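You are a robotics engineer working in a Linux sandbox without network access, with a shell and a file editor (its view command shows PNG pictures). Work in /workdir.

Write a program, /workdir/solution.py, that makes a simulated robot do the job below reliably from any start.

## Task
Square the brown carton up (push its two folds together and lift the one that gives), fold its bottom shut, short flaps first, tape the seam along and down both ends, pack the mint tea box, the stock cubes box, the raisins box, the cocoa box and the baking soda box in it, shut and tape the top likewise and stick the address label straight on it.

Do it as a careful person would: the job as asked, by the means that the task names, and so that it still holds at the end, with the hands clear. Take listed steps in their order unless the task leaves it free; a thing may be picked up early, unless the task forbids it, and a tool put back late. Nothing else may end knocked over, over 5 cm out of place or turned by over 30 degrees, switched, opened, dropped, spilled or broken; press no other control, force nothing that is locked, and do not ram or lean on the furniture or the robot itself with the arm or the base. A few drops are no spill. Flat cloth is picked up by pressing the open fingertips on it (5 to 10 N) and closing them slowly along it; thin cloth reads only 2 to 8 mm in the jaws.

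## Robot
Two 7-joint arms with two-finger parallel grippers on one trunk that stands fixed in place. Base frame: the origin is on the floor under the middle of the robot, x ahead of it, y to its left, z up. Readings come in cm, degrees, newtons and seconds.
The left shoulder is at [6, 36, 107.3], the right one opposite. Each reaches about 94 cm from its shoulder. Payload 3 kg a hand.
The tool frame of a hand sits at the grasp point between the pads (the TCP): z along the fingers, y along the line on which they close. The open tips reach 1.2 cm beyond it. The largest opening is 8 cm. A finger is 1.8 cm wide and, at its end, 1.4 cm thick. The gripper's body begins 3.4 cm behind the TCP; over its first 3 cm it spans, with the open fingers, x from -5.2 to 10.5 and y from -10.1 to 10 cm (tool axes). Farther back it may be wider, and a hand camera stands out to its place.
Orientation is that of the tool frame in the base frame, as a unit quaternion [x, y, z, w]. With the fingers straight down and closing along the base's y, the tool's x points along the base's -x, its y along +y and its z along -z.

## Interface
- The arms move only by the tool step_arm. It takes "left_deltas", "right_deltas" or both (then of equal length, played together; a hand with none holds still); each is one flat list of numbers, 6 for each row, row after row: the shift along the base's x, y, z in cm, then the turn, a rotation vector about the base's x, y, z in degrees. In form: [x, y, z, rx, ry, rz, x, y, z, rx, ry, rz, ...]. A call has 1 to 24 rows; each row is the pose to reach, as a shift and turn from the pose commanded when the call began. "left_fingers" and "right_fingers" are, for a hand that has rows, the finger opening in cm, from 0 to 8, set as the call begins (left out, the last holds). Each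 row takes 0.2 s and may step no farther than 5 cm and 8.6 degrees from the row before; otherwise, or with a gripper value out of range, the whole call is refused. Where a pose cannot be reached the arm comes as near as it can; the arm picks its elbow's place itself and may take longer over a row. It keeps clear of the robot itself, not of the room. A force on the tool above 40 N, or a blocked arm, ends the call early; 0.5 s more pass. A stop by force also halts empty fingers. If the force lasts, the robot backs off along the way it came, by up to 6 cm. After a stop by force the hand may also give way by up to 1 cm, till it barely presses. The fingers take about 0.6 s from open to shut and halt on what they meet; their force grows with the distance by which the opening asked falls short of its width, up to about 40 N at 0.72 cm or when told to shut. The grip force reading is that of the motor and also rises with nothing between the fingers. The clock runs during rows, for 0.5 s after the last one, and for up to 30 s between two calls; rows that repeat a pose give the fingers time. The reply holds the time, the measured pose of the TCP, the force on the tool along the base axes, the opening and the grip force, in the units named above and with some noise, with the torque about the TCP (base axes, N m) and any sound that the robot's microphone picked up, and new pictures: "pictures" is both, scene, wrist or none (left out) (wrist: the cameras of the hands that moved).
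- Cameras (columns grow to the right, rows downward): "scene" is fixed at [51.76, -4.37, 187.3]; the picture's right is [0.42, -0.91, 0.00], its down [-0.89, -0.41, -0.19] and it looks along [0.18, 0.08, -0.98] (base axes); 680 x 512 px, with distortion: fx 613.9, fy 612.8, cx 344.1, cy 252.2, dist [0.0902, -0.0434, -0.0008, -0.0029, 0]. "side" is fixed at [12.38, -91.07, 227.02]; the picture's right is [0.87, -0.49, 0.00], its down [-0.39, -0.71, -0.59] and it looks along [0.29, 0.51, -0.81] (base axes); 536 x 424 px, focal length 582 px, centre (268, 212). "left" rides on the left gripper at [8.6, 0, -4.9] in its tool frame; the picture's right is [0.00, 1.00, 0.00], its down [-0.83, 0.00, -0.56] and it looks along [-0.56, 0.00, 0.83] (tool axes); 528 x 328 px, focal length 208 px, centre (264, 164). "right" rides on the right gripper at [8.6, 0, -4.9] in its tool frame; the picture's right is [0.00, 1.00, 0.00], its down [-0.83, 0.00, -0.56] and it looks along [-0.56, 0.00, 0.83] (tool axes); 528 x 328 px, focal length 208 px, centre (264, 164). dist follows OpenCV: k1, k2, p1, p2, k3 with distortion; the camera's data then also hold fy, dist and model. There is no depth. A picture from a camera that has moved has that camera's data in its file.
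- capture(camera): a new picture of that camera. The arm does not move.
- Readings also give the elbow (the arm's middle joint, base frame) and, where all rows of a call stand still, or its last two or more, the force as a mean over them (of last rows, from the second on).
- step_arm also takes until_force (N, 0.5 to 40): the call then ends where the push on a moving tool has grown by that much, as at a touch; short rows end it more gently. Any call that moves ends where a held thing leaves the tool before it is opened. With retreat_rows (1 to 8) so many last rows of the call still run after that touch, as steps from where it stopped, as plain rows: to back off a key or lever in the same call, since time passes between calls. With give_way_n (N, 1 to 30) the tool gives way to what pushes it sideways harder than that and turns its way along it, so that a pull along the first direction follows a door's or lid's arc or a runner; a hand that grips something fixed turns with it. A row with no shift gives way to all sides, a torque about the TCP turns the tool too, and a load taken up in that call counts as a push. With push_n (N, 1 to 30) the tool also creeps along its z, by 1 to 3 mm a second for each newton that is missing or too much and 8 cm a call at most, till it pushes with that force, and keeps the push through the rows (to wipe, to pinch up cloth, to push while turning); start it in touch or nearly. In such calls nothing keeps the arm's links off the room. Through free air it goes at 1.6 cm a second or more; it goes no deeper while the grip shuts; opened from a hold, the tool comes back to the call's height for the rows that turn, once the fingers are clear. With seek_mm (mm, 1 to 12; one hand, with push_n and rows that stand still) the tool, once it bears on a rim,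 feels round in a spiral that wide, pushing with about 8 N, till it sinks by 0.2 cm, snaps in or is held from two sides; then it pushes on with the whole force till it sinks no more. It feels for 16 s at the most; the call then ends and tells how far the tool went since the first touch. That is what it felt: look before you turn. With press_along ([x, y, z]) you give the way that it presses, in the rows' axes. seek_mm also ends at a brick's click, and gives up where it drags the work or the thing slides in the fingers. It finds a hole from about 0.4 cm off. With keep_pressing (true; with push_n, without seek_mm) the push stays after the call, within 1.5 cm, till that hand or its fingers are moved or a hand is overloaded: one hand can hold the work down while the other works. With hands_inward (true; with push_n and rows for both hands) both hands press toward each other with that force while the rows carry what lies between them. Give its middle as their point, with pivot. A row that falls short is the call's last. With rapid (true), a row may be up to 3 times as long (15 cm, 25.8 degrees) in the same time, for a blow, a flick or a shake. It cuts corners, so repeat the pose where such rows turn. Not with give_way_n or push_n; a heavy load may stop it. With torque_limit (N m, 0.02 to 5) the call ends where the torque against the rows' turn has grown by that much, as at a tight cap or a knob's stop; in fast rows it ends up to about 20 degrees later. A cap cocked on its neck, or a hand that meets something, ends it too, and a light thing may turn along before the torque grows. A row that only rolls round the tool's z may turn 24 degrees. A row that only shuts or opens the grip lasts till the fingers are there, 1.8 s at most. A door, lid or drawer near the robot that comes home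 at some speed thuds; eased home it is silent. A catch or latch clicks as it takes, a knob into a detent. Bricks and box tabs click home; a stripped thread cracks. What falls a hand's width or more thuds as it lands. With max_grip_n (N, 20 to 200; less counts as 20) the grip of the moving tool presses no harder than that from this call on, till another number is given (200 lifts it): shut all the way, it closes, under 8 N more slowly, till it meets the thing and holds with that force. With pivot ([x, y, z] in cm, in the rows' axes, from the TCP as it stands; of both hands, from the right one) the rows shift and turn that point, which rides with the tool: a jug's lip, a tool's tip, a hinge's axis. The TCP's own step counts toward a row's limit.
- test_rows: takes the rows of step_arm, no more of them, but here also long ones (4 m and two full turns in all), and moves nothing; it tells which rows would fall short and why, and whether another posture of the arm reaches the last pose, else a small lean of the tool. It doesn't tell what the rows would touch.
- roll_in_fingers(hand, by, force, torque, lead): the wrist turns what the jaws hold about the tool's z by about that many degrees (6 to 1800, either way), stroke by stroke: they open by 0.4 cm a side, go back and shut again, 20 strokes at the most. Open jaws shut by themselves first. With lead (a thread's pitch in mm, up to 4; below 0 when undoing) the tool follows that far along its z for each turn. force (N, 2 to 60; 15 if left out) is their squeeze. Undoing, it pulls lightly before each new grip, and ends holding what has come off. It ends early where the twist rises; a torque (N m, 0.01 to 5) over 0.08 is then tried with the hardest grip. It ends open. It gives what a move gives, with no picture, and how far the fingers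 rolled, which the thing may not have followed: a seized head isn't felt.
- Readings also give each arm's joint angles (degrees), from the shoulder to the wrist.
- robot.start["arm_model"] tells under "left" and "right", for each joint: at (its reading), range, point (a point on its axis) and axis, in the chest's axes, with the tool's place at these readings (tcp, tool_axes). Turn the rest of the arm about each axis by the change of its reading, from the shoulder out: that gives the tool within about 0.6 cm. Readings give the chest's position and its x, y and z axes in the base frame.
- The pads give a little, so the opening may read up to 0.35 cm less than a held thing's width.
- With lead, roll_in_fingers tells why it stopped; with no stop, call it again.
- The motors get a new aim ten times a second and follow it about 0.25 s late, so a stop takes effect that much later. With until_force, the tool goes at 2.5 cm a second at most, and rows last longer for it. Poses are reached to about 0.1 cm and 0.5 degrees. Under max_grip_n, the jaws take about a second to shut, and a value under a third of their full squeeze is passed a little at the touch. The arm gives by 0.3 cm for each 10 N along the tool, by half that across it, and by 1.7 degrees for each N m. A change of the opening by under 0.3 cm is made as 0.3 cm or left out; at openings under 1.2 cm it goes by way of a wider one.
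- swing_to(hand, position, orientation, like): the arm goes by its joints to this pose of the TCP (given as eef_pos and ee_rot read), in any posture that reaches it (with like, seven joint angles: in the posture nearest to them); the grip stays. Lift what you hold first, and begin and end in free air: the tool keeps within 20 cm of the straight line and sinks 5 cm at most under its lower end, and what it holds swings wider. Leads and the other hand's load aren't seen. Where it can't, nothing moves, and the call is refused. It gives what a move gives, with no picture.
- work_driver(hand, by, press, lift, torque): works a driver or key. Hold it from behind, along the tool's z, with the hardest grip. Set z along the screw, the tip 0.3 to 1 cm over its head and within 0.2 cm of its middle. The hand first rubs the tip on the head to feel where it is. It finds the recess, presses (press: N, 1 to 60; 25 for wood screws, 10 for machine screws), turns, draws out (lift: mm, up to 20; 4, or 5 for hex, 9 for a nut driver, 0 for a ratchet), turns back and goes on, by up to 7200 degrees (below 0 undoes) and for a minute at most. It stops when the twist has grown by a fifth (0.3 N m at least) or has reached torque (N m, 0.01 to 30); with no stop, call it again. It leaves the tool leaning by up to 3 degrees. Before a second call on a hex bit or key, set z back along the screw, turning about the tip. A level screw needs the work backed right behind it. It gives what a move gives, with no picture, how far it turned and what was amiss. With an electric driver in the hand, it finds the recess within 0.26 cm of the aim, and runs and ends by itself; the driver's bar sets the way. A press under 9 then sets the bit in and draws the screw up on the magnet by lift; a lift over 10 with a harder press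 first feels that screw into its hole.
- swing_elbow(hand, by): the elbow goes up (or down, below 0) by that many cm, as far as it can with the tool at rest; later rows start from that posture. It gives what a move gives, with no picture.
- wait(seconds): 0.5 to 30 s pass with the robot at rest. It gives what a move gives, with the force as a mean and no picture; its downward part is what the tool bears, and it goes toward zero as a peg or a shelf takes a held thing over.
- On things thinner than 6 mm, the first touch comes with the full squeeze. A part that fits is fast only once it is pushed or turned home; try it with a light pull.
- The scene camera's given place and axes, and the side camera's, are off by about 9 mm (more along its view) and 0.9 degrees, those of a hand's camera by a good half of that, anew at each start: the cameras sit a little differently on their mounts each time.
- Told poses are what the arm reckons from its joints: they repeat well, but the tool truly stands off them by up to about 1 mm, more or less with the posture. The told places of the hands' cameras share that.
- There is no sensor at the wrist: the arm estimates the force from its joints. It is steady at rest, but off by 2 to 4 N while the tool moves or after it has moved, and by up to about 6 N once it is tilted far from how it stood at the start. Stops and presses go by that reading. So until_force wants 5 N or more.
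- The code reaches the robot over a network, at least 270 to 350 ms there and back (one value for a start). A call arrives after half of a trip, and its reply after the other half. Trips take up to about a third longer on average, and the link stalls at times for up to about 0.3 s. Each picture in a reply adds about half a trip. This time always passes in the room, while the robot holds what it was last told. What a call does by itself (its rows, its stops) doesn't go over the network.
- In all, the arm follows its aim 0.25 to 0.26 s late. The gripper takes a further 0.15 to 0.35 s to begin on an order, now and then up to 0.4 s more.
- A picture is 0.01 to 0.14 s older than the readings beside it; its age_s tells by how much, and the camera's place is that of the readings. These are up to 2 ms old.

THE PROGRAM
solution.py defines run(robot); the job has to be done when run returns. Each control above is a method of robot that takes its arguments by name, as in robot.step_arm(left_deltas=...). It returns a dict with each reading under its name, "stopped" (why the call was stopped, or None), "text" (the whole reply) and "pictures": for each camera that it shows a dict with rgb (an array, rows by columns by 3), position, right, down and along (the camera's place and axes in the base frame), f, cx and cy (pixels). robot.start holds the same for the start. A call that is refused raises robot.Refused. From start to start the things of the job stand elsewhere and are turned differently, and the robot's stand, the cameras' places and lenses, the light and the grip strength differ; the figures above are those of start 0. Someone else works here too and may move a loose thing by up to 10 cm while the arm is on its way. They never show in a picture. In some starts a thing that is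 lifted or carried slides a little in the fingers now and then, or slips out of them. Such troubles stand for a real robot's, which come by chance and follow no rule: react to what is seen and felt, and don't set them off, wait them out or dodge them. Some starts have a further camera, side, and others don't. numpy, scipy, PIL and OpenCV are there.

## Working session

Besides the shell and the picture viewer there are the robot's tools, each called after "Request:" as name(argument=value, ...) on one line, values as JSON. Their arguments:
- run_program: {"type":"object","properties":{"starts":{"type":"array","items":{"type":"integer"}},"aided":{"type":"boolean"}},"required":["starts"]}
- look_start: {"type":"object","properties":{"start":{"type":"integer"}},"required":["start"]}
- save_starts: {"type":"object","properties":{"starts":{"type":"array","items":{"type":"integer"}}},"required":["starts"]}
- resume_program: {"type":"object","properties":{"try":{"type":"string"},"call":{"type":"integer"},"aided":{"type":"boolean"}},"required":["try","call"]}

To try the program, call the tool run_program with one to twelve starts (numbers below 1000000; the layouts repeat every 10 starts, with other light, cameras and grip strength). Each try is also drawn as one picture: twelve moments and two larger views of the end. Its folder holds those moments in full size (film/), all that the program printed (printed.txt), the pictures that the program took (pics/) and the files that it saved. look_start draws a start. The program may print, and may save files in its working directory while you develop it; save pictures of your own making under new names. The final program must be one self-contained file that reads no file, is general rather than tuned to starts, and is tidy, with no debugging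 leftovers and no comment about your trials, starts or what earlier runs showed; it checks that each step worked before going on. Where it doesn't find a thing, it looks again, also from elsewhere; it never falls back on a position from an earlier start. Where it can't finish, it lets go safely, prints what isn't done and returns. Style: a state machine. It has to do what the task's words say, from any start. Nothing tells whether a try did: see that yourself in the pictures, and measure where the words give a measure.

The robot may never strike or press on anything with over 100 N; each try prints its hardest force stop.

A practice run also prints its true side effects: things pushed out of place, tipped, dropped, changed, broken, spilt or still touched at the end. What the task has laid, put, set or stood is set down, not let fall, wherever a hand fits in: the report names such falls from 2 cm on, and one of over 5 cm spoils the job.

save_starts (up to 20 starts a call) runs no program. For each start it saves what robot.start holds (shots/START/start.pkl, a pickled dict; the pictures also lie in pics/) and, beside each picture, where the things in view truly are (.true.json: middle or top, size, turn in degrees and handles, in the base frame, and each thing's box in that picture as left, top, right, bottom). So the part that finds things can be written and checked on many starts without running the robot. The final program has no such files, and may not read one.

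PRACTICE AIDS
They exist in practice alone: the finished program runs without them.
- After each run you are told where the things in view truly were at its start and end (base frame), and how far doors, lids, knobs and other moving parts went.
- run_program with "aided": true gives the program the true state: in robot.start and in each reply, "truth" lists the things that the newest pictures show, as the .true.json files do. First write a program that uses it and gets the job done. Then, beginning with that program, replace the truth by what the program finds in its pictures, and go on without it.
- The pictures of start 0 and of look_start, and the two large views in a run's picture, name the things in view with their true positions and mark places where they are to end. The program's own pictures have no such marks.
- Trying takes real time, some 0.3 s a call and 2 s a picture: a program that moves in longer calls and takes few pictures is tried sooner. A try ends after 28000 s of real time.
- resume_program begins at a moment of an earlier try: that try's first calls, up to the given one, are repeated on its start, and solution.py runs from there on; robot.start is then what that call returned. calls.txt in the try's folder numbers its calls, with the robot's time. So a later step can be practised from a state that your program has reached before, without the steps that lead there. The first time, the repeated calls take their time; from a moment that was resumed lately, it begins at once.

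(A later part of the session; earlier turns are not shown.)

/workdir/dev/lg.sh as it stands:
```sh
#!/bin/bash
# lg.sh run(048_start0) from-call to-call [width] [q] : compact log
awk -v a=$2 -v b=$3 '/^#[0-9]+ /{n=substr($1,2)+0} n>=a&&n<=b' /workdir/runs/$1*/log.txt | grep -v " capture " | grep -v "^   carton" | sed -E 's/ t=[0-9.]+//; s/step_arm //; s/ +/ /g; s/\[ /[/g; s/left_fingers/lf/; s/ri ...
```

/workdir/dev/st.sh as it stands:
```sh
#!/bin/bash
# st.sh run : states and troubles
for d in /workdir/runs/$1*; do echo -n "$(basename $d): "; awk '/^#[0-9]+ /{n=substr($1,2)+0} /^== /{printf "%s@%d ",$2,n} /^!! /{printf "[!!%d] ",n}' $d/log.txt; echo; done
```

Request:
run_program(starts=[20,21,22,23,24,25,26,27,28,29], aided=true)

```text
start 20: the program ran to its end; ended at 335 s after 142 calls; force stops 2, the hardest at 43 N; side effects: none; picture: runs/063_start20/film.png
truly, at the start (base frame, cm): brown carton middle [72.5, 9.3, 74.2], turned -103.0 degrees; mint tea box middle [76.3, 29.6, 76.0], turned 160.0 degrees; brown carton inside top [68.2, 10.3, 81.8], turned -103.0 degrees; stock cubes box middle [65.1, 37.7, 75.3], turned 131.0 degrees; raisins box middle [93.8, 38.0, 75.6], turned -46.0 degrees; cocoa box middle [76.9, 38.8, 76.0], turned 24.0 degrees; baking soda box middle [88.9, 29.0, 75.5], turned 17.0 degrees; address label middle [62.3, -39.7, 81.5], turned -101.0 degrees; brown carton right bottom flap middle [60.1, -6.9, 74.4], turned to -0.0 degrees (shut 90.0, open 0.0); brown carton back bottom flap middle [60.5, -3.4, 75.1], turned to 0.0 degrees (shut 90.0, open 0.0); brown carton back wall middle [69.1, -5.4, 75.1], turned to 178.0 degrees (shut 90.0, open 0.0); brown carton back top flap middle [77.8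, -7.3, 75.1], turned to 0.0 degrees (shut 90.0, open 0.0); label feeder middle [64.9, -40.1, 77.7], turned -101.0 degrees; green tape gun middle [80.2, -22.5, 76.9], turned -4.0 degrees; brown carton left bottom flap middle [65.0, 14.6, 74.8], turned to 0.0 degrees (shut 90.0, open 0.0); brown carton front bottom flap middle [63.8, 11.2, 74.2], turned to 0.0 degrees (shut 90.0, open 0.0)
truly, at the end (base frame, cm): brown carton middle [54.9, -10.3, 12.6], turned 128.0 degrees; mint tea box middle [76.3, 29.6, 76.0], turned 160.0 degrees; brown carton inside top [48.9, -15.0, 17.1], turned 128.0 degrees; stock cubes box middle [65.1, 37.7, 75.3], turned 131.0 degrees; raisins box middle [93.8, 38.0, 75.6], turned -46.0 degrees; cocoa box middle [76.9, 38.8, 76.0], turned 24.0 degrees; baking soda box middle [88.9, 29.0, 75.5], turned 17.0 degrees; address label middle [62.3, -39.7, 81.5], turned -101.0 degrees
truly, parts that move: brown carton right bottom flap turns from 90 (shut) to 0 (open) degrees: -0 at the start, -0 to 155.5 on the way, 94.5 at the end; brown carton back bottom flap turns from 90 (shut) to 0 (open) degrees: 0 at the start, -2.4 to 90.5 on the way, 90.5 at the end; brown carton back wall turns from 90 (shut) to 0 (open) degrees: 178 at the start, 45 to 178 on the way, 92.6 at the end; brown carton back top flap turns from 90 (shut) to 0 (open) degrees: 0 at the start, -0.1 to 0.9 on the way, 0.9 at the end; brown carton left bottom flap turns from 90 (shut) to 0 (open) degrees: 0 at the start, 0 to 151.6 on the way, 91.5 at the end; brown carton front bottom flap turns from 90 (shut) to 0 (open) degrees: 0 at the start, -1.4 to 90.4 on the way, 90.3 at the end; brown carton left wall turns from 90 (shut) to 0 (open) degrees: 2 at the start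, 2 to 135 on the way, 87.4 at the end; brown carton right wall turns from 90 (shut) to 0 (open) degrees: 2 at the start, 2 to 135 on the way, 87.4 at the end
check_tape: a move ended early: stopped in row 9 (right hand): the force on the tool passed its limit at 43 N (the readings are from after the stop) (hand on the other arm); the commanded pose is now the measured one
Giving up: a move ended early: stopped in row 9 (right hand): the force on the tool passed its limit at 40 N (the readings are from after the stop); the commanded pose is now the measured one
Not done: tape its bottom; pack the boxes; fold its top shut; tape its top; stick the label on

start 21: the program ran to its end; ended at 494 s after 212 calls; force stops 0; side effects: none; picture: runs/063_start21/film.png
truly, at the start (base frame, cm): brown carton middle [71.0, 15.5, 74.2], turned -90.0 degrees; mint tea box middle [83.2, 30.3, 76.0], turned 168.0 degrees; brown carton inside top [66.5, 15.5, 81.8], turned -90.0 degrees; stock cubes box middle [59.7, 45.1, 75.3], turned 111.0 degrees; raisins box middle [69.4, 36.4, 75.6], turned 167.0 degrees; cocoa box middle [82.6, 39.1, 76.0], turned 175.0 degrees; baking soda box middle [89.3, 21.3, 75.5], turned -49.0 degrees; address label middle [74.1, -33.5, 81.5], turned -95.0 degrees; brown carton back bottom flap middle [62.1, 0.5, 75.1], turned to 0.0 degrees (shut 90.0, open 0.0); green tape gun middle [70.5, -17.2, 76.9], turned -7.0 degrees; brown carton left bottom flap middle [62.5, 19.0, 74.8], turned to 0.0 degrees (shut 90.0, open 0.0); brown carton back wall middle [71.0, 0.5, 75.1], turned to 178.0 degrees (shut 90.0, open 0.0); brown carton front bottom flap middle [62.1, 15.5, 74.2], turned to 0.0 degrees (shut 90.0,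 open 0.0); brown carton left wall middle [71.0, 19.0, 74.8], turned to 2.0 degrees (shut 90.0, open 0.0); brown carton back top flap middle [79.9, 0.5, 75.1], turned to 0.0 degrees (shut 90.0, open 0.0); label feeder middle [76.7, -33.7, 77.7], turned -95.0 degrees
truly, at the end (base frame, cm): brown carton middle [62.0, 12.8, 79.2], turned -5.0 degrees; mint tea box middle [73.0, 44.8, 76.0], turned 90.0 degrees; brown carton inside top [61.3, 5.1, 74.8], turned -5.0 degrees; stock cubes box middle [59.7, 45.1, 75.3], turned 111.0 degrees; raisins box middle [69.4, 36.4, 75.6], turned 167.0 degrees; cocoa box middle [82.6, 39.1, 76.0], turned 175.0 degrees; baking soda box middle [89.3, 21.3, 75.5], turned -49.0 degrees; address label middle [74.1, -33.5, 81.5], turned -95.0 degrees; brown carton left top flap middle [49.2, 6.2, 87.5], turned to -19.6 degrees (shut 90.0, open 0.0); brown carton front top flap middle [62.3, 15.4, 87.0], turned to -44.5 degrees (shut 90.0, open 0.0); brown carton left wall middle [50.5, 6.1, 79.2], turned to 87.4 degrees (shut 90.0, open 0.0); yellow ramekin middle [61.0, -48.0, 75.6], turned -90.0 degrees; brown carton back top flap middle [61.0, -5.2, 87.1], turned to -43.4 degrees (shut 90.0, open 0.0); drawer peg middle [59.0, -61.9, 78.9], turned -90.0 degrees
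truly, parts that move: brown carton back bottom flap turns from 90 (shut) to 0 (open) degrees: 0 at the start, -2.2 to 90.4 on the way, 90.3 at the end; brown carton left bottom flap turns from 90 (shut) to 0 (open) degrees: 0 at the start, 0 to 152.5 on the way, 89.9 at the end; brown carton back wall turns from 90 (shut) to 0 (open) degrees: 178 at the start, 45 to 178 on the way, 92.6 at the end; brown carton front bottom flap turns from 90 (shut) to 0 (open) degrees: 0 at the start, -1.4 to 90.4 on the way, 90.2 at the end; brown carton left wall turns from 90 (shut) to 0 (open) degrees: 2 at the start, 2 to 135 on the way, 87.4 at the end; brown carton back top flap turns from 90 (shut) to 0 (open) degrees: 0 at the start, -77.5 to 1.1 on the way, -43.4 at the end; brown carton right wall turns from 90 (shut) to 0 (open) degrees: 2 at the start, 2 to 135 on the way, 87.4 at the end; brown carton right bottom flap turns from 90 (shut) to 0 (open) degrees: -0 at the start, -0 to 157.1 on the way, 92.1 at the end
make_room: the fingers do not get round the mint tea box
pack: the fingers do not get round the mint tea box
pack: the fingers do not get round the mint tea box
pack: the fingers do not get round the mint tea box
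pack: the fingers do not get round the mint tea box
Giving up: too many tries
Not done: pack the boxes; fold its top shut; tape its top; stick the label on

start 22: the program ran to its end; ended at 509 s after 224 calls; force stops 0; side effects: none; picture: runs/063_start22/film.png
truly, at the start (base frame, cm): brown carton middle [67.9, -2.0, 74.2], turned -70.0 degrees; mint tea box middle [75.6, 26.7, 76.0], turned -86.0 degrees; brown carton inside top [63.7, -3.5, 81.8], turned -70.0 degrees; stock cubes box middle [63.5, 16.4, 75.3], turned -5.0 degrees; raisins box middle [65.0, 30.9, 75.6], turned 44.0 degrees; cocoa box middle [92.5, 30.8, 76.0], turned 11.0 degrees; baking soda box middle [88.5, 19.9, 75.5], turned 106.0 degrees; address label middle [65.4, -49.0, 81.5], turned -90.0 degrees; brown carton back bottom flap middle [64.6, -19.1, 75.1], turned to 0.0 degrees (shut 90.0, open 0.0); brown carton front bottom flap middle [59.5, -5.0, 74.2], turned to 0.0 degrees (shut 90.0, open 0.0); brown carton left bottom flap middle [58.7, -1.6, 74.8], turned to 0.0 degrees (shut 90.0, open 0.0); brown carton right bottom flap middle [66.2, -22.3, 74.4], turned to -0.0 degrees (shut 90.0, open 0.0); brown carton back wall middle [73.0, -16.1, 75.1], turned to 178.0 degrees (shut 90.0, open 0.0); brown carton left wall middle [66.7, 1.3, 74.8], turned to 2.0 degrees (shut 90.0, open 0.0); brown carton back top flap middle [81.3, -13.0, 75.1], turned to 0.0 degrees (shut 90.0, open 0.0); brown carton front top flap middle [76.2, 1.1, 74.2], turned to 0.0 degrees (shut 90.0, open 0.0)
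truly, at the end (base frame, cm): brown carton middle [67.0, 7.9, 86.6], turned 174.0 degrees; mint tea box middle [75.6, 26.7, 76.0], turned -86.0 degrees; brown carton inside top [66.2, 0.3, 91.1], turned 174.0 degrees; stock cubes box middle [64.0, 22.6, 75.3], turned 1.0 degrees; raisins box middle [65.0, 30.9, 75.6], turned 44.0 degrees; cocoa box middle [92.5, 30.8, 76.0], turned 11.0 degrees; baking soda box middle [88.5, 19.9, 75.5], turned 106.0 degrees; address label middle [65.4, -49.0, 81.5], turned -90.0 degrees; brown carton right wall middle [54.8, 1.5, 86.6], turned to 87.4 degrees (shut 90.0, open 0.0); brown carton right bottom flap middle [58.5, 0.9, 91.0], turned to 94.9 degrees (shut 90.0, open 0.0); brown carton back bottom flap middle [65.1, -4.3, 94.0], turned to 53.2 degrees (shut 90.0, open 0.0); brown carton back wall middle [64.7, -7.3, 86.6], turned to 92.6 degrees (shut 90.0, open 0.0); brown carton front bottom flap middle [66.7, 4.9, 94.0], turned to 53.2 degrees (shut 90.0, open 0.0)
truly, parts that move: brown carton back bottom flap turns from 90 (shut) to 0 (open) degrees: 0 at the start, -2.3 to 90.4 on the way, 53.2 at the end; brown carton front bottom flap turns from 90 (shut) to 0 (open) degrees: 0 at the start, -1.4 to 90.4 on the way, 53.2 at the end; brown carton left bottom flap turns from 90 (shut) to 0 (open) degrees: 0 at the start, 0 to 153 on the way, 92.2 at the end; brown carton right bottom flap turns from 90 (shut) to 0 (open) degrees: -0 at the start, -0 to 157.4 on the way, 94.9 at the end; brown carton back wall turns from 90 (shut) to 0 (open) degrees: 178 at the start, 45 to 178 on the way, 92.6 at the end; brown carton left wall turns from 90 (shut) to 0 (open) degrees: 2 at the start, 2 to 135 on the way, 87.4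 at the end; brown carton back top flap turns from 90 (shut) to 0 (open) degrees: 0 at the start, 0 to 1.5 on the way, 1.2 at the end; brown carton front top flap turns from 90 (shut) to 0 (open) degrees: 0 at the start, -0.7 to 1.1 on the way, 1.1 at the end
fold_long_flaps: a move ended early: stopped in row 22 (right hand): the force on the tool changed by as much as was asked; the commanded pose now lies on the row's line, as far along as the tool got
tape: the gun has slid in the fingers
tape: the gun has slid in the fingers
tape: the gun has slid in the fingers
tape: the gun has slid in the fingers
Giving up: too many tries
Not done: tape its bottom; pack the boxes; fold its top shut; tape its top; stick the label on

start 23: the program ran to its end; ended at 901 s after 370 calls; force stops 4, the hardest at 46 N; side effects: none; picture: runs/063_start23/film.png
truly, at the start (base frame, cm): brown carton middle [71.0, 20.5, 74.2], turned -90.0 degrees; mint tea box middle [57.7, 35.3, 76.0], turned -165.0 degrees; brown carton inside top [66.5, 20.5, 81.8], turned -90.0 degrees; stock cubes box middle [62.7, 50.3, 75.3], turned -129.0 degrees; raisins box middle [88.7, 26.0, 75.6], turned -89.0 degrees; cocoa box middle [69.6, 39.8, 76.0], turned -124.0 degrees; baking soda box middle [84.0, 48.5, 75.5], turned -159.0 degrees; address label middle [61.5, -28.0, 81.5], turned -90.0 degrees; brown carton back bottom flap middle [62.1, 5.5, 75.1], turned to 0.0 degrees (shut 90.0, open 0.0); brown carton back wall middle [71.0, 5.5, 75.1], turned to 178.0 degrees (shut 90.0, open 0.0); brown carton front bottom flap middle [62.1, 20.5, 74.2], turned to 0.0 degrees (shut 90.0, open 0.0); green tape gun middle [72.9, -14.5, 76.9], turned 0.0 degrees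; brown carton left bottom flap middle [62.5, 24.0, 74.8], turned to 0.0 degrees (shut 90.0, open 0.0); brown carton back top flap middle [79.9, 5.5, 75.1], turned to 0.0 degrees (shut 90.0, open 0.0); brown carton left wall middle [71.0, 24.0, 74.8], turned to 2.0 degrees (shut 90.0, open 0.0); label feeder middle [64.1, -28.0, 77.7], turned -90.0 degrees
truly, at the end (base frame, cm): brown carton middle [61.4, 13.2, 79.2], turned -5.0 degrees; mint tea box middle [61.2, 9.1, 76.4], turned 177.0 degrees; brown carton inside top [60.7, 5.6, 74.8], turned -5.0 degrees; stock cubes box middle [60.8, 2.3, 75.8], turned 175.0 degrees; raisins box middle [61.9, 3.8, 79.3], turned 175.0 degrees; cocoa box middle [61.9, 10.4, 80.3], turned 176.0 degrees; baking soda box middle [62.4, 1.1, 81.7], turned 177.0 degrees; address label middle [61.5, -28.0, 81.5], turned -90.0 degrees; brown carton front top flap middle [61.6, 16.1, 86.9], turned to -47.9 degrees (shut 90.0, open 0.0); brown carton left top flap middle [53.4, 6.4, 85.4], turned to 67.0 degrees (shut 90.0, open 0.0); label feeder middle [64.1, -28.0, 77.7], turned -90.0 degrees; yellow ramekin middle [61.0, -43.0, 75.6], turned -90.0 degrees; brown carton left wall middle [49.9, 6.5, 79.2], turned to 87.5 degrees (shut 90.0, open 0.0); drawer peg middle [59.0, -56.9, 78.9], turned -90.0 degrees; brown carton back top flap middle [60.5, -4.8, 87.0], turned to -44.2 degrees (shut 90.0, open 0.0); drawer peg middle [59.0, -61.1, 78.9], turned -90.0 degrees
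truly, parts that move: brown carton back bottom flap turns from 90 (shut) to 0 (open) degrees: 0 at the start, -2.2 to 90.4 on the way, 90 at the end; brown carton back wall turns from 90 (shut) to 0 (open) degrees: 178 at the start, 45 to 178 on the way, 92.5 at the end; brown carton front bottom flap turns from 90 (shut) to 0 (open) degrees: 0 at the start, -1.4 to 90.4 on the way, 90.1 at the end; brown carton left bottom flap turns from 90 (shut) to 0 (open) degrees: 0 at the start, 0 to 153.3 on the way, 89.8 at the end; brown carton back top flap turns from 90 (shut) to 0 (open) degrees: 0 at the start, -79.2 to 0.9 on the way, -44.2 at the end; brown carton left wall turns from 90 (shut) to 0 (open) degrees: 2 at the start, 2 to 135 on the way, 87.5 at the end; brown carton right wall turns from 90 (shut) to 0 (open) degrees: 2 at the start, 2 to 135 on the way, 87.5 at the end; brown carton right bottom flap turns from 90 (shut) to 0 (open) degrees: -0 at the start, -0 to 152.8 on the way, 89.8 at the end
fold_long_flaps: a move ended early: stopped in row 22 (right hand): the force on the tool changed by as much as was asked; the commanded pose now lies on the row's line, as far along as the tool got
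check_tape: tape is missing
fold_short_flaps: a move ended early: stopped in row 19 (right hand): the force on the tool passed its limit at 43 N (the readings are from after the stop); the commanded pose is now the measured one
fold_short_flaps: a move ended early: stopped in row 21 (right hand): the force on the tool passed its limit at 45 N (the readings are from after the stop); the commanded pose is now the measured one
fold_short_flaps: a move ended early: stopped in row 21 (right hand): the force on the tool passed its limit at 46 N (the readings are from after the stop); the commanded pose is now the measured one
fold_short_flaps: a move ended early: stopped in row 20 (right hand): the force on the tool passed its limit at 43 N (the readings are from after the stop); the commanded pose is now the measured one
Giving up: too many tries
Not done: fold its top shut; tape its top; stick the label on

start 24: the program ran to its end; ended at 504 s after 224 calls; force stops 0; side effects: none; picture: runs/063_start24/film.png
truly, at the start (base frame, cm): brown carton middle [65.6, 15.8, 74.2], turned -94.0 degrees; mint tea box middle [86.2, 22.9, 76.0], turned 31.0 degrees; brown carton inside top [61.2, 16.1, 81.8], turned -94.0 degrees; stock cubes box middle [67.4, 44.1, 75.3], turned -78.0 degrees; raisins box middle [84.2, 9.3, 75.6], turned 16.0 degrees; cocoa box middle [78.7, 45.8, 76.0], turned -113.0 degrees; baking soda box middle [91.5, 34.9, 75.5], turned -95.0 degrees; address label middle [61.5, -33.0, 81.5], turned -90.0 degrees; brown carton back bottom flap middle [55.6, 1.5, 75.1], turned to 0.0 degrees (shut 90.0, open 0.0); brown carton back wall middle [64.5, 0.8, 75.1], turned to 178.0 degrees (shut 90.0, open 0.0); green tape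 gun middle [72.9, -19.5, 76.9], turned 0.0 degrees; label feeder middle [64.1, -33.0, 77.7], turned -90.0 degrees; brown carton back top flap middle [73.4, 0.2, 75.1], turned to 0.0 degrees (shut 90.0, open 0.0); brown carton front bottom flap middle [56.8, 16.5, 74.2], turned to 0.0 degrees (shut 90.0, open 0.0); brown carton left bottom flap middle [57.4, 19.9, 74.8], turned to 0.0 degrees (shut 90.0, open 0.0); brown carton left wall middle [65.9, 19.3, 74.8], turned to 2.0 degrees (shut 90.0, open 0.0)
truly, at the end (base frame, cm): brown carton middle [64.8, 9.4, 86.6], turned 172.0 degrees; mint tea box middle [86.2, 22.9, 76.0], turned 31.0 degrees; brown carton inside top [63.8, 1.8, 91.1], turned 172.0 degrees; stock cubes box middle [67.4, 44.1, 75.3], turned -78.0 degrees; raisins box middle [82.8, 33.4, 75.6], turned 90.0 degrees; cocoa box middle [78.7, 45.8, 76.0], turned -113.0 degrees; baking soda box middle [93.4, 29.8, 75.5], turned -96.0 degrees; address label middle [61.5, -33.0, 81.5], turned -90.0 degrees; brown carton right wall middle [52.4, 3.4, 86.6], turned to 87.4 degrees (shut 90.0, open 0.0); brown carton right bottom flap middle [56.1, 2.7, 91.0], turned to 95.0 degrees (shut 90.0, open 0.0); label feeder middle [64.1, -33.0, 77.7], turned -90.0 degrees; yellow ramekin middle [61.0, -48.0, 75.6], turned -90.0 degrees; brown carton front bottom flap middle [64.3, 5.6, 91.7], turned to 90.3 degrees (shut 90.0, open 0.0); brown carton back wall middle [62.1, -5.7, 86.6], turned to 92.6 degrees (shut 90.0, open 0.0); brown carton back bottom flap middle [62.6, -1.9, 91.7], turned to 90.4 degrees (shut 90.0, open 0.0); brown carton right top flap middle [52.4, 3.4, 78.2], turned to -0.0 degrees (shut 90.0, open 0.0)
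truly, parts that move: brown carton back bottom flap turns from 90 (shut) to 0 (open) degrees: 0 at the start, -2.5 to 90.5 on the way, 90.4 at the end; brown carton back wall turns from 90 (shut) to 0 (open) degrees: 178 at the start, 45 to 178 on the way, 92.6 at the end; brown carton back top flap turns from 90 (shut) to 0 (open) degrees: 0 at the start, -0.1 to 1.2 on the way, 0.8 at the end; brown carton front bottom flap turns from 90 (shut) to 0 (open) degrees: 0 at the start, -1.4 to 90.4 on the way, 90.3 at the end; brown carton left bottom flap turns from 90 (shut) to 0 (open) degrees: 0 at the start, 0 to 151.4 on the way, 91.4 at the end; brown carton left wall turns from 90 (shut) to 0 (open) degrees: 2 at the start, 2 to 135 on the way, 87.4 at the end; brown carton right wall turns from 90 (shut) to 0 (open) degrees: 2 at the start, 2 to 135 on the way, 87.4 at the end; brown carton right bottom flap turns from 90 (shut) to 0 (open) degrees: -0 at the start, -0 to 157.3 on the way, 95 at the end
check_tape: tape is missing
tape: a move ended early: stopped in row 13 (right hand): the held thing left the tool; the commanded pose is now the measured one
take_gun: the tape gun is not to be seen
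take_gun: the tape gun is not to be seen
take_gun: the tape gun is not to be seen
take_gun: the tape gun is not to be seen
Giving up: too many tries
Not done: tape its bottom; pack the boxes; fold its top shut; tape its top; stick the label on

start 25: the program ran to its end; ended at 905 s after 397 calls; force stops 0; side effects: none; picture: runs/063_start25/film.png
truly, at the start (base frame, cm): brown carton middle [71.0, 10.5, 74.2], turned -90.0 degrees; mint tea box middle [62.8, 29.2, 76.0], turned 9.0 degrees; brown carton inside top [66.5, 10.5, 81.8], turned -90.0 degrees; stock cubes box middle [54.2, 34.7, 75.3], turned 86.0 degrees; raisins box middle [75.8, 28.9, 75.6], turned 68.0 degrees; cocoa box middle [81.0, 42.4, 76.0], turned 73.0 degrees; baking soda box middle [87.4, 31.5, 75.5], turned -64.0 degrees; address label middle [61.5, -38.0, 81.5], turned -90.0 degrees; brown carton right bottom flap middle [62.5, -8.0, 74.4], turned to -0.0 degrees (shut 90.0, open 0.0); brown carton back bottom flap middle [62.1, -4.5, 75.1], turned to 0.0 degrees (shut 90.0, open 0.0); brown carton right wall middle [71.0, -8.0, 74.4], turned to 2.0 degrees (shut 90.0, open 0.0); brown carton back wall middle [71.0, -4.5, 75.1], turned to 178.0 degrees (shut 90.0, open 0.0); green tape gun middle [72.9, -24.5, 76.9], turned 0.0 degrees; label feeder middle [64.1, -38.0, 77.7], turned -90.0 degrees; brown carton front bottom flap middle [62.1, 10.5, 74.2], turned to 0.0 degrees (shut 90.0, open 0.0); brown carton back top flap middle [79.9, -4.5, 75.1], turned to 0.0 degrees (shut 90.0, open 0.0)
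truly, at the end (base frame, cm): brown carton middle [65.0, 6.5, 79.2], turned -8.0 degrees; mint tea box middle [64.7, 2.6, 76.5], turned -9.0 degrees; brown carton inside top [63.9, -1.1, 74.8], turned -8.0 degrees; stock cubes box middle [63.9, -4.3, 76.0], turned 172.0 degrees; raisins box middle [63.9, -4.3, 78.9], turned -8.0 degrees; cocoa box middle [64.6, 2.0, 80.5], turned 171.0 degrees; baking soda box middle [63.9, -4.2, 82.0], turned 172.0 degrees; address label middle [61.5, -38.0, 81.5], turned -90.0 degrees; label feeder middle [64.1, -38.0, 77.7], turned -90.0 degrees; yellow ramekin middle [61.0, -53.0, 75.6], turned -90.0 degrees
truly, parts that move: brown carton right bottom flap turns from 90 (shut) to 0 (open) degrees: -0 at the start, -0 to 155.2 on the way, 89.7 at the end; brown carton back bottom flap turns from 90 (shut) to 0 (open) degrees: 0 at the start, -2.3 to 90.4 on the way, 90 at the end; brown carton right wall turns from 90 (shut) to 0 (open) degrees: 2 at the start, 2 to 135 on the way, 87.4 at the end; brown carton back wall turns from 90 (shut) to 0 (open) degrees: 178 at the start, 45 to 178 on the way, 92.6 at the end; brown carton front bottom flap turns from 90 (shut) to 0 (open) degrees: 0 at the start, -1.4 to 90.4 on the way, 90 at the end; brown carton back top flap turns from 90 (shut) to 0 (open) degrees: 0 at the start, -77.4 to 90.4 on the way, 90.3 at the end; brown carton left bottom flap turns from 90 (shut) to 0 (open) degrees: 0 at the start, 0 to 152.9 on the way, 89.7 at the end; brown carton left wall turns from 90 (shut) to 0 (open) degrees: 2 at the start, 2 to 135 on the way, 87.4 at the end
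take_label: a move ended early: out of reach
take_label: a move ended early: out of reach
take_label: a move ended early: out of reach
take_label: a move ended early: out of reach
Giving up: too many tries
Not done: stick the label on

start 26: the program ran to its end; ended at 868 s after 388 calls; force stops 0; side effects: none; picture: runs/063_start26/film.png
truly, at the start (base frame, cm): brown carton middle [64.7, 11.6, 74.2], turned -82.0 degrees; mint tea box middle [60.7, 31.1, 76.0], turned 122.0 degrees; brown carton inside top [60.3, 11.0, 81.8], turned -82.0 degrees; stock cubes box middle [58.1, 41.6, 75.3], turned -165.0 degrees; raisins box middle [73.4, 32.3, 75.6], turned 95.0 degrees; cocoa box middle [70.2, 41.3, 76.0], turned -153.0 degrees; baking soda box middle [86.9, 29.4, 75.5], turned 37.0 degrees; address label middle [63.2, -39.3, 81.5], turned -84.0 degrees; brown carton back bottom flap middle [58.1, -4.5, 75.1], turned to 0.0 degrees (shut 90.0, open 0.0); brown carton right bottom flap middle [58.9, -7.9, 74.4], turned to -0.0 degrees (shut 90.0, open 0.0); brown carton front bottom flap middle [55.9, 10.4, 74.2], turned to 0.0 degrees (shut 90.0, open 0.0); brown carton back wall middle [66.9, -3.2, 75.1], turned to 178.0 degrees (shut 90.0, open 0.0); brown carton right wall middle [67.4, -6.7, 74.4], turned to 2.0 degrees (shut 90.0, open 0.0); brown carton left bottom flap middle [55.8, 13.9, 74.8], turned to 0.0 degrees (shut 90.0, open 0.0); brown carton left wall middle [64.2, 15.1, 74.8], turned to 2.0 degrees (shut 90.0, open 0.0); brown carton back top flap middle [75.6, -1.9, 75.1], turned to 0.0 degrees (shut 90.0, open 0.0)
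truly, at the end (base frame, cm): brown carton middle [65.7, 6.6, 79.2], turned -6.0 degrees; mint tea box middle [65.4, 2.0, 76.5], turned 174.0 degrees; brown carton inside top [65.0, -1.0, 74.8], turned -6.0 degrees; stock cubes box middle [65.1, -4.7, 75.8], turned -5.0 degrees; raisins box middle [65.2, -4.3, 78.7], turned 175.0 degrees; cocoa box middle [65.5, 2.1, 80.5], turned 174.0 degrees; baking soda box middle [65.2, -4.5, 81.8], turned -5.0 degrees; address label middle [63.2, -39.3, 81.5], turned -84.0 degrees; label feeder middle [65.8, -39.1, 77.7], turned -84.0 degrees; yellow ramekin middle [61.0, -53.0, 75.6], turned -90.0 degrees
truly, parts that move: brown carton back bottom flap turns from 90 (shut) to 0 (open) degrees: 0 at the start, -2.4 to 90.4 on the way, 90 at the end; brown carton right bottom flap turns from 90 (shut) to 0 (open) degrees: -0 at the start, -0 to 156.2 on the way, 89.7 at the end; brown carton front bottom flap turns from 90 (shut) to 0 (open) degrees: 0 at the start, -1.4 to 90.4 on the way, 90 at the end; brown carton back wall turns from 90 (shut) to 0 (open) degrees: 178 at the start, 45 to 178 on the way, 92.5 at the end; brown carton right wall turns from 90 (shut) to 0 (open) degrees: 2 at the start, 2 to 135 on the way, 87.5 at the end; brown carton left bottom flap turns from 90 (shut) to 0 (open) degrees: 0 at the start, 0 to 152.7 on the way, 89.7 at the end; brown carton left wall turns from 90 (shut) to 0 (open) degrees: 2 at the start, 2 to 135 on the way, 87.5 at the end; brown carton back top flap turns from 90 (shut) to 0 (open) degrees: 0 at the start, -77.3 to 90.4 on the way, 90.4 at the end
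take_label: a move ended early: out of reach
take_label: a move ended early: out of reach
take_label: a move ended early: out of reach
take_label: a move ended early: out of reach
Giving up: too many tries
Not done: stick the label on

start 27: the program ran to its end; ended at 311 s after 132 calls; force stops 1, the hardest at 40 N; side effects: lp gun is still touched; picture: runs/063_start27/film.png
truly, at the start (base frame, cm): brown carton middle [68.4, 10.9, 74.2], turned -78.0 degrees; mint tea box middle [63.6, 31.1, 76.0], turned 95.0 degrees; brown carton inside top [64.0, 10.0, 81.8], turned -78.0 degrees; stock cubes box middle [92.8, 29.0, 75.3], turned 89.0 degrees; raisins box middle [77.1, 30.0, 75.6], turned 73.0 degrees; cocoa box middle [74.3, 39.8, 76.0], turned -95.0 degrees; baking soda box middle [92.9, 38.8, 75.5], turned -155.0 degrees; address label middle [66.5, -39.2, 81.5], turned -99.0 degrees; brown carton left bottom flap middle [59.3, 12.6, 74.8], turned to 0.0 degrees (shut 90.0, open 0.0); brown carton left wall middle [67.7, 14.3, 74.8], turned to 2.0 degrees (shut 90.0, open 0.0); brown carton front bottom flap middle [59.7, 9.1, 74.2], turned to 0.0 degrees (shut 90.0, open 0.0); brown carton back bottom flap middle [62.7, -5.6, 75.1], turned to 0.0 degrees (shut 90.0, open 0.0); brown carton left top flap middle [76.0, 16.1, 74.8], turned to 0.0 degrees (shut 90.0, open 0.0); brown carton front top flap middle [77.1, 12.7, 74.2], turned to 0.0 degrees (shut 90.0, open 0.0); brown carton back wall middle [71.4, -3.8, 75.1], turned to 178.0 degrees (shut 90.0, open 0.0)
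truly, at the end (base frame, cm): brown carton middle [66.0, 2.5, 86.6], turned 166.0 degrees; mint tea box middle [63.6, 31.1, 76.0], turned 95.0 degrees; brown carton inside top [64.1, -4.9, 91.1], turned 166.0 degrees; stock cubes box middle [92.8, 29.0, 75.3], turned 89.0 degrees; raisins box middle [77.1, 30.0, 75.6], turned 73.0 degrees; cocoa box middle [74.3, 39.8, 76.0], turned -95.0 degrees; baking soda box middle [92.9, 38.8, 75.5], turned -155.0 degrees; address label middle [66.5, -39.2, 81.5], turned -99.0 degrees; green tape gun middle [78.8, -20.9, 87.6], turned -2.0 degrees; brown carton left wall middle [75.1, -7.6, 86.6], turned to 90.4 degrees (shut 90.0, open 0.0); brown carton back wall middle [62.4, -12.4, 86.6], turned to 89.6 degrees (shut 90.0, open 0.0); brown carton left bottom flap middle [71.3, -6.7, 91.2], turned to 91.5 degrees (shut 90.0, open 0.0); brown carton left top flap middle [75.1, -7.6, 78.2], turned to 0.0 degrees (shut 90.0, open 0.0); brown carton back bottom flap middle [63.2, -9.5, 94.0], turned to 53.2 degrees (shut 90.0, open 0.0); brown carton back top flap middle [62.4, -12.5, 77.8], turned to -0.3 degrees (shut 90.0, open 0.0); label feeder middle [69.1, -39.6, 77.7], turned -99.0 degrees
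truly, parts that move: brown carton left bottom flap turns from 90 (shut) to 0 (open) degrees: 0 at the start, 0 to 151.6 on the way, 91.5 at the end; brown carton left wall turns from 90 (shut) to 0 (open) degrees: 2 at the start, 2 to 135 on the way, 90.4 at the end; brown carton front bottom flap turns from 90 (shut) to 0 (open) degrees: 0 at the start, -1.4 to 90.4 on the way, 53.3 at the end; brown carton back bottom flap turns from 90 (shut) to 0 (open) degrees: 0 at the start, -2.3 to 90.5 on the way, 53.2 at the end; brown carton left top flap turns from 90 (shut) to 0 (open) degrees: 0 at the start, 0 to 0 on the way, 0 at the end; brown carton front top flap turns from 90 (shut) to 0 (open) degrees: 0 at the start, -0.1 to 0.9 on the way, 0.9 at the end; brown carton back wall turns from 90 (shut) to 0 (open) degrees: 178 at the start, 45 to 178 on the way, 89.6 at the end; brown carton back top flap turns from 90 (shut) to 0 (open) degrees: 0 at the start, -0.3 to 1.3 on the way, -0.3 at the end
tape: a move ended early: out of reach
Giving up: a move ended early: stopped in row 2 (right hand): the force on the tool passed its limit at 40 N (the readings are from after the stop); the commanded pose is now the measured one
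Not done: tape its bottom; pack the boxes; fold its top shut; tape its top; stick the label on

start 28: the program ran to its end; ended at 968 s after 411 calls; force stops 2, the hardest at 45 N; side effects: none; picture: runs/063_start28/film.png
truly, at the start (base frame, cm): brown carton middle [71.0, 10.5, 74.2], turned -90.0 degrees; mint tea box middle [67.2, 27.9, 76.0], turned 135.0 degrees; brown carton inside top [66.6, 10.5, 81.8], turned -90.0 degrees; stock cubes box middle [90.6, 25.7, 75.3], turned 81.0 degrees; raisins box middle [58.2, 30.1, 75.6], turned -82.0 degrees; cocoa box middle [71.9, 39.6, 76.0], turned -143.0 degrees; baking soda box middle [55.1, 16.6, 75.5], turned 72.0 degrees; address label middle [66.9, -38.9, 81.5], turned -106.0 degrees; brown carton right wall middle [71.0, -8.0, 74.4], turned to 2.0 degrees (shut 90.0, open 0.0); brown carton right bottom flap middle [62.5, -8.0, 74.4], turned to -0.0 degrees (shut 90.0, open 0.0); brown carton back wall middle [71.0, -4.5, 75.1], turned to 178.0 degrees (shut 90.0, open 0.0); brown carton back bottom flap middle [62.1, -4.5, 75.1], turned to 0.0 degrees (shut 90.0, open 0.0); green tape gun middle [77.3, -21.5, 76.9], turned -2.0 degrees; brown carton back top flap middle [79.9, -4.5, 75.1], turned to 0.0 degrees (shut 90.0, open 0.0); brown carton left bottom flap middle [62.5, 14.0, 74.8], turned to 0.0 degrees (shut 90.0, open 0.0); label feeder middle [69.4, -39.7, 77.7], turned -106.0 degrees
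truly, at the end (base frame, cm): brown carton middle [65.1, 6.8, 79.2], turned -12.0 degrees; mint tea box middle [64.3, 2.9, 76.5], turned -13.0 degrees; brown carton inside top [63.4, -0.7, 74.8], turned -12.0 degrees; stock cubes box middle [63.1, -4.1, 75.8], turned -12.0 degrees; raisins box middle [63.2, -4.1, 78.7], turned -12.0 degrees; cocoa box middle [64.1, 2.2, 80.5], turned 169.0 degrees; baking soda box middle [63.2, -3.9, 81.8], turned 167.0 degrees; address label middle [64.9, 2.6, 84.5], turned -103.0 degrees; yellow ramekin middle [61.0, -53.0, 75.6], turned -90.0 degrees; label feeder middle [69.4, -39.7, 77.7], turned -106.0 degrees; brown carton left top flap middle [56.6, 0.9, 83.6], turned to 94.2 degrees (shut 90.0, open 0.0)
truly, parts that move: brown carton right wall turns from 90 (shut) to 0 (open) degrees: 2 at the start, 2 to 135 on the way, 87.5 at the end; brown carton right bottom flap turns from 90 (shut) to 0 (open) degrees: -0 at the start, -0 to 153.7 on the way, 89.7 at the end; brown carton back wall turns from 90 (shut) to 0 (open) degrees: 178 at the start, 45 to 178 on the way, 92.5 at the end; brown carton back bottom flap turns from 90 (shut) to 0 (open) degrees: 0 at the start, -2.4 to 90.4 on the way, 90 at the end; brown carton back top flap turns from 90 (shut) to 0 (open) degrees: 0 at the start, -77.6 to 90.4 on the way, 90.3 at the end; brown carton left bottom flap turns from 90 (shut) to 0 (open) degrees: 0 at the start, 0 to 155.1 on the way, 89.7 at the end; brown carton front bottom flap turns from 90 (shut) to 0 (open) degrees: 0 at the start, -1.4 to 90.4 on the way, 90 at the end; brown carton left wall turns from 90 (shut) to 0 (open) degrees: 2 at the start, 2 to 135 on the way, 87.5 at the end
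make_room: the fingers do not get round the mint tea box
pack: a move ended early: stopped in row 21 (left hand): the arm was blocked (forearm on something outside); the commanded pose is now the measured one
fold_short_flaps: a move ended early: stopped in row 19 (left hand): the force on the tool passed its limit at 45 N (the readings are from after the stop); the commanded pose is now the measured one
fold_short_flaps: a move ended early: stopped in row 17 (left hand): the force on the tool passed its limit at 45 N (the readings are from after the stop); the commanded pose is now the measured one
The carton is packed, taped and labelled.

start 29: the program ran to its end; ended at 1077 s after 464 calls; force stops 0; side effects: none; picture: runs/063_start29/film.png
truly, at the start (base frame, cm): brown carton middle [71.0, 5.5, 74.2], turned -90.0 degrees; mint tea box middle [88.3, 26.6, 76.0], turned 0.0 degrees; brown carton inside top [66.5, 5.5, 81.8], turned -90.0 degrees; stock cubes box middle [63.3, 37.8, 75.3], turned -98.0 degrees; raisins box middle [73.5, 26.0, 75.6], turned -38.0 degrees; cocoa box middle [83.9, 36.7, 76.0], turned -64.0 degrees; baking soda box middle [89.7, 19.0, 75.5], turned -88.0 degrees; address label middle [61.5, -43.0, 81.5], turned -90.0 degrees; brown carton right bottom flap middle [62.5, -13.0, 74.4], turned to -0.0 degrees (shut 90.0, open 0.0); brown carton back bottom flap middle [62.1, -9.5, 75.1], turned to 0.0 degrees (shut 90.0, open 0.0); green tape gun middle [72.9, -29.5, 76.9], turned 0.0 degrees; brown carton right wall middle [71.0, -13.0, 74.4], turned to 2.0 degrees (shut 90.0, open 0.0); brown carton back wall middle [71.0, -9.5, 75.1], turned to 178.0 degrees (shut 90.0, open 0.0); label feeder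 middle [64.1, -43.0, 77.7], turned -90.0 degrees; brown carton right top flap middle [79.5, -13.0, 74.4], turned to -0.0 degrees (shut 90.0, open 0.0); brown carton back top flap middle [79.9, -9.5, 75.1], turned to 0.0 degrees (shut 90.0, open 0.0)
truly, at the end (base frame, cm): brown carton middle [65.4, 4.6, 79.2], turned -10.0 degrees; mint tea box middle [64.5, 0.3, 76.3], turned -11.0 degrees; brown carton inside top [64.0, -3.0, 74.8], turned -10.0 degrees; stock cubes box middle [63.3, -6.0, 75.8], turned -10.0 degrees; raisins box middle [63.1, -6.0, 78.7], turned -11.0 degrees; cocoa box middle [64.5, 0.4, 80.3], turned -8.0 degrees; baking soda box middle [63.6, -4.6, 81.8], turned 168.0 degrees; address label middle [61.5, -43.0, 81.5], turned -90.0 degrees; label feeder middle [64.1, -43.0, 77.7], turned -90.0 degrees; brown carton back top flap middle [63.1, -6.7, 84.3], turned to 90.3 degrees (shut 90.0, open 0.0); brown carton back wall middle [62.4, -10.5, 79.2], turned to 89.0 degrees (shut 90.0, open 0.0); brown carton left top flap middle [56.6, -1.7, 83.7], turned to 93.7 degrees (shut 90.0, open 0.0)
truly, parts that move: brown carton right bottom flap turns from 90 (shut) to 0 (open) degrees: -0 at the start, -0 to 153.9 on the way, 89.7 at the end; brown carton back bottom flap turns from 90 (shut) to 0 (open) degrees: 0 at the start, -2.3 to 90.5 on the way, 90 at the end; brown carton right wall turns from 90 (shut) to 0 (open) degrees: 2 at the start, 2 to 135 on the way, 91 at the end; brown carton back wall turns from 90 (shut) to 0 (open) degrees: 178 at the start, 45 to 178 on the way, 89 at the end; brown carton right top flap turns from 90 (shut) to 0 (open) degrees: -0 at the start, -40.1 to 153.5 on the way, 93 at the end; brown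 carton back top flap turns from 90 (shut) to 0 (open) degrees: 0 at the start, -77.2 to 90.5 on the way, 90.3 at the end; brown carton front bottom flap turns from 90 (shut) to 0 (open) degrees: 0 at the start, -1.4 to 90.5 on the way, 90 at the end; brown carton left bottom flap turns from 90 (shut) to 0 (open) degrees: 0 at the start, 0 to 155.4 on the way, 90.8 at the end
tape: a move ended early: out of reach
take_label: a move ended early: out of reach
take_label: a move ended early: out of reach
take_label: a move ended early: out of reach
take_label: a move ended early: out of reach
Giving up: too many tries
Not done: stick the label on
```

```bash
cd /workdir/dev; ./st.sh 063; ./lg.sh 063_start20 98 142 210
```

```text
063_start20: survey@0 make_room@14 slide_flat@14 make_room@24 slide_flat@24 square_up@24 stand_up@41 fold_short_flaps@60 fold_long_flaps@70 take_gun@81 tape@88 return_gun@114 check_tape@120 [!!129] 
063_start21: survey@0 make_room@14 [!!18] make_room@19 slide_flat@29 make_room@39 slide_flat@39 square_up@39 stand_up@56 fold_short_flaps@75 fold_long_flaps@90 take_gun@101 tape@108 return_gun@135 check_tape@139 turn_over@149 spread_flaps@168 pack@192 [!!196] pack@197 [!!201] pack@202 [!!206] pack@207 [!!211] 
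063_start22: survey@0 make_room@14 slide_flat@24 make_room@34 slide_flat@34 square_up@34 stand_up@51 fold_short_flaps@70 fold_long_flaps@80 [!!84] fold_long_flaps@89 take_gun@100 tape@115 [!!123] take_gun@134 tape@141 [!!149] take_gun@160 tape@175 [!!183] take_gun@194 tape@209 [!!217] 
063_start23: survey@0 make_room@14 slide_flat@24 make_room@34 slide_flat@34 make_room@44 slide_flat@44 square_up@44 stand_up@61 fold_short_flaps@80 fold_long_flaps@90 [!!94] fold_long_flaps@99 take_gun@110 tape@125 return_gun@151 check_tape@161 [!!171] take_gun@176 tape@191 return_gun@217 check_tape@227 turn_over@237 spread_flaps@256 pack@275 pack@285 pack@287 pack@290 pack@300 pack@313 pack@323 fold_short_flaps@338 [!!342] fold_short_flaps@347 [!!351] fold_short_flaps@356 [!!360] fold_short_flaps@365 [!!369] 
063_start24: survey@0 make_room@14 slide_flat@26 square_up@26 stand_up@43 fold_short_flaps@59 fold_long_flaps@69 take_gun@80 tape@95 return_gun@121 check_tape@131 [!!141] take_gun@146 tape@161 [!!162] take_gun@170 [!!179] take_gun@184 [!!193] take_gun@198 [!!208] take_gun@213 [!!222] 
063_start25: survey@0 make_room@14 slide_flat@14 make_room@24 slide_flat@24 square_up@24 stand_up@41 fold_short_flaps@60 fold_long_flaps@70 take_gun@81 tape@96 return_gun@122 check_tape@132 turn_over@142 spread_flaps@177 pack@201 pack@211 pack@222 pack@235 pack@246 fold_short_flaps@262 fold_long_flaps@272 take_gun@284 tape@299 return_gun@325 check_tape@335 take_label@345 [!!350] take_label@359 [!!364] take_label@373 [!!378] take_label@387 [!!392] 
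063_start26: survey@0 make_room@14 slide_flat@24 make_room@34 slide_flat@34 square_up@34 stand_up@51 fold_short_flaps@70 fold_long_flaps@80 take_gun@91 tape@106 return_gun@132 check_tape@142 turn_over@152 spread_flaps@171 pack@195 pack@206 pack@217 pack@227 pack@238 fold_short_flaps@253 fold_long_flaps@263 take_gun@275 tape@290 return_gun@316 check_tape@326 take_label@336 [!!341] take_label@350 [!!355] take_label@364 [!!369] take_label@378 [!!383] 
063_start27: survey@0 make_room@14 slide_flat@14 make_room@24 slide_flat@24 square_up@24 stand_up@41 fold_short_flaps@60 fold_long_flaps@75 take_gun@86 tape@101 [!!127] 
063_start28: survey@0 make_room@14 [!!18] make_room@19 slide_flat@42 make_room@52 slide_flat@52 square_up@52 stand_up@69 fold_short_flaps@88 fold_long_flaps@98 take_gun@109 tape@116 return_gun@142 check_tape@146 turn_over@156 spread_flaps@175 pack@194 [!!202] pack@209 pack@219 pack@231 pack@241 pack@252 fold_short_flaps@267 [!!271] fold_short_flaps@276 [!!280] fold_short_flaps@291 fold_long_flaps@301 take_gun@313 tape@336 return_gun@362 check_tape@366 take_label@376 lay_label@383 press_label@390 
063_start29: survey@0 make_room@14 slide_flat@14 make_room@24 slide_flat@24 square_up@24 stand_up@41 fold_short_flaps@60 fold_long_flaps@70 take_gun@81 tape@96 [!!122] fold_long_flaps@135 take_gun@146 tape@169 return_gun@195 check_tape@205 turn_over@215 spread_flaps@234 pack@253 pack@258 pack@270 pack@281 pack@292 pack@302 pack@313 fold_short_flaps@329 fold_long_flaps@339 take_gun@351 tape@366 return_gun@392 check_tape@402 take_label@412 [!!417] take_label@426 [!!431] take_label@440 [!!445] take_label@454 [!!459] 
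#98 |r p=[82.3 -4.0 104.5] F=[2.2 2.9 -3.3] 
#99 |r p=[81.0 -3.9 104.5] F=[6.1 3.0 -4.1] heard: rip
#100 |r p=[81.0 -3.8 109.5] F=[6.2 3.1 -3.2] heard: rip
#101 |r p=[77.2 -3.2 111.9] F=[3.3 3.1 -3.0] heard: rip
#102 until_force=6 |r p=[77.3 -3.2 110.8] F=[3.9 2.8 -1.9] stopped in row 15 TOUCH
#103 |r p=[71.4 -2.3 110.7] F=[5.0 1.3 4.6] 
#104 |l p=[73.0 3.0 95.4] F=[-0.8 -0.9 2.0] 
#105 |l p=[73.0 2.9 95.4] F=[-0.9 -1.9 2.0] 
#106 swing_elbow hand=left by=25 |l p=[72.9 2.9 95.4] F=[-0.5 -1.5 0.4] left hand OOR: row 1
#107 |l p=[73.0 2.9 93.3] F=[-2.7 -0.3 11.5] 
#108 |r p=[58.5 -0.2 110.8] F=[3.9 3.3 12.9] heard: rip
#109 |r p=[36.4 3.1 97.4] F=[3.2 1.9 4.7] heard: rip
#110 |l p=[70.2 -1.9 93.3] F=[0.2 0.4 10.2] 
#111 |r p=[38.7 2.8 93.5] F=[2.0 3.3 7.0] heard: rip
#112 |r p=[46.9 1.9 104.0] F=[-19.5 3.1 25.7] heard: rip, rip
#113 |r p=[37.0 3.1 103.6] F=[3.4 2.3 13.2] heard: rip
#114 |l p=[73.6 19.8 101.4] F=[0.7 -1.0 -2.1] |r p=[33.9 -16.7 103.0] F=[2.2 2.9 -4.0] heard: rip, snap, thud
== return_gun
#115 |l p=[73.5 32.0 101.5] F=[-1.1 -1.9 1.5] |r p=[33.9 -32.1 112.3] F=[2.8 2.9 -4.3] heard: thud
#116 |r p=[77.2 -24.1 83.5] F=[0.1 0.3 -4.1] 
#117 |r p=[77.4 -24.0 80.2] F=[1.3 0.5 -1.9] 
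#118 until_force=7 |r p=[77.3 -24.0 76.7] F=[0.6 0.7 -2.3] stopped in row 20 TOUCH
#119 rf=4.2 |r p=[77.2 -24.1 76.7] F=[-0.2 0.3 0.6] 
#120 |r p=[77.3 -24.0 81.7] F=[0.0 0.3 0.3] 
== check_tape
#121 |l p=[60.0 14.8 108.0] F=[-0.5 -0.4 -0.2] |r p=[55.4 -14.7 107.9] F=[2.6 0.8 -1.1] 
 fit carton 3 views [66.2 -1.3 -8.9 87.8 90.0 90.0 90.0 90.0] -> [67.2 2.2 -10.1 87.7 91.8 90.0 89.9 90.0] 0.05
#125 |l p=[36.0 34.0 106.] F=[3.5 -0.6 1.1] |r p=[36.0 -34.0 106.] F=[0.7 0.7 -0.2] 
 fit carton 1 views [66.2 -1.3 -8.9 87.8 90.0 90.0 90.0 90.0] -> [66.2 -1.3 -8.9 87.8 90.0 90.0 90.0 90.0] 0.00
 fit carton 1 views [45.2 -9.8 -53.9 87.8 90.0 90.0 90.0 90.0] -> [44.9 -12.6 -52.2 87.4 90.0 90.0 90.0 90.0] 0.22
 fit carton 1 views [44.7 -5.3 36.1 87.8 90.0 90.0 90.0 90.0] -> [44.2 -5.9 37.4 88.9 89.1 90.0 90.0 90.0] 0.28
 fit carton 1 views [44.7 -14.3 -18.9 87.8 90.0 90.0 90.0 90.0] -> [44.7 -14.3 -18.9 87.8 90.0 90.0 90.0 90.0] 0.00
#127 |l p=[36.0 34.0 106.] F=[2.4 -0.7 1.3] |r p=[36.0 -34.0 106.] F=[0.2 1.0 -0.2] 
#128 |l p=[56.1 2.4 109.7] F=[2.4 -1.9 -0.6] 
#129 |r p=[52.6 -9.9 108.8] F=[0.1 0.6 1.1] right hand OOR: row 9 (row 9: the arm would meet the other arm; short by 1.8 cm and 1.0 degrees) ; stops so far: 1, the hardest at 43 N ; stopped in row 9 (right hand
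!! a move ended early: stopped in row 9 (right hand): the force on the tool passed its limit at 43 N (the readings are from after the stop) (hand on the other arm); 
#130 |l p=[57.2 32.1 109.7] F=[-0.4 -3.0 -2.2] |r p=[52.7 -32.1 108.8] F=[0.3 1.1 -0.1] stops so far: 1, the hardest at 43 N
#131 |l p=[36.0 34.0 106.] F=[2.4 -2.3 -0.5] stops so far: 1, the hardest at 43 N
#132 |r p=[36.0 -34.1 106.0] F=[1.0 0.5 -0.4] stops so far: 1, the hardest at 43 N
#133 swing_to hand=right |r p=[36.0 -34.0 106.] F=[0.5 0.5 0.0] stops so far: 1, the hardest at 43 N
#134 |l p=[60.0 14.9 108.0] F=[-0.1 -1.5 -1.2] |r p=[55.4 -14.7 108.0] F=[1.5 2.0 -0.6] stops so far: 1, the hardest at 43 N
 fit carton 3 views [66.2 -1.3 -8.9 87.8 90.0 90.0 90.0 90.0] -> [69.2 2.0 -9.5 89.7 88.6 90.0 89.7 90.0] 0.04
#138 |l p=[36.1 34.1 106.0] F=[1.1 -1.6 -2.0] |r p=[36.0 -34.0 106.] F=[0.9 1.7 0.1] stops so far: 1, the hardest at 43 N
 fit carton 1 views [66.2 -1.3 -8.9 87.8 90.0 90.0 90.0 90.0] -> [66.2 -1.3 -8.9 87.8 90.0 90.0 90.0 90.0] 0.00
 fit carton 1 views [43.7 -9.8 11.1 87.8 90.0 90.0 90.0 90.0] -> [43.7 -9.4 10.2 77.0 90.8 90.0 90.0 90.7] 0.09
 fit carton 1 views [44.7 -5.3 36.1 87.8 90.0 90.0 90.0 90.0] -> [44.2 -6.0 36.2 91.1 89.2 90.0 90.0 90.0] 0.28
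 fit carton 1 views [44.7 -14.3 -18.9 87.8 90.0 90.0 90.0 90.0] -> [44.7 -14.3 -18.9 87.8 90.0 90.0 90.0 90.0] 0.00
#140 |l p=[36.1 34.1 106.0] F=[1.1 -1.6 -2.0] |r p=[36.0 -34.0 106.] F=[0.8 1.7 0.0] stops so far: 1, the hardest at 43 N
#141 |l p=[56.1 2.4 109.7] F=[0.1 -2.1 0.6] stops so far: 1, the hardest at 43 N
#142 |r p=[52.3 -10.1 108.7] F=[0.1 0.0 0.1] right hand OOR: row 9 (row 9: the arm would meet the other arm; short by 2.0 cm and 1.0 degrees) ; stops so far: 2, the hardest at 43 N ; stopped in row 9 (right han
```

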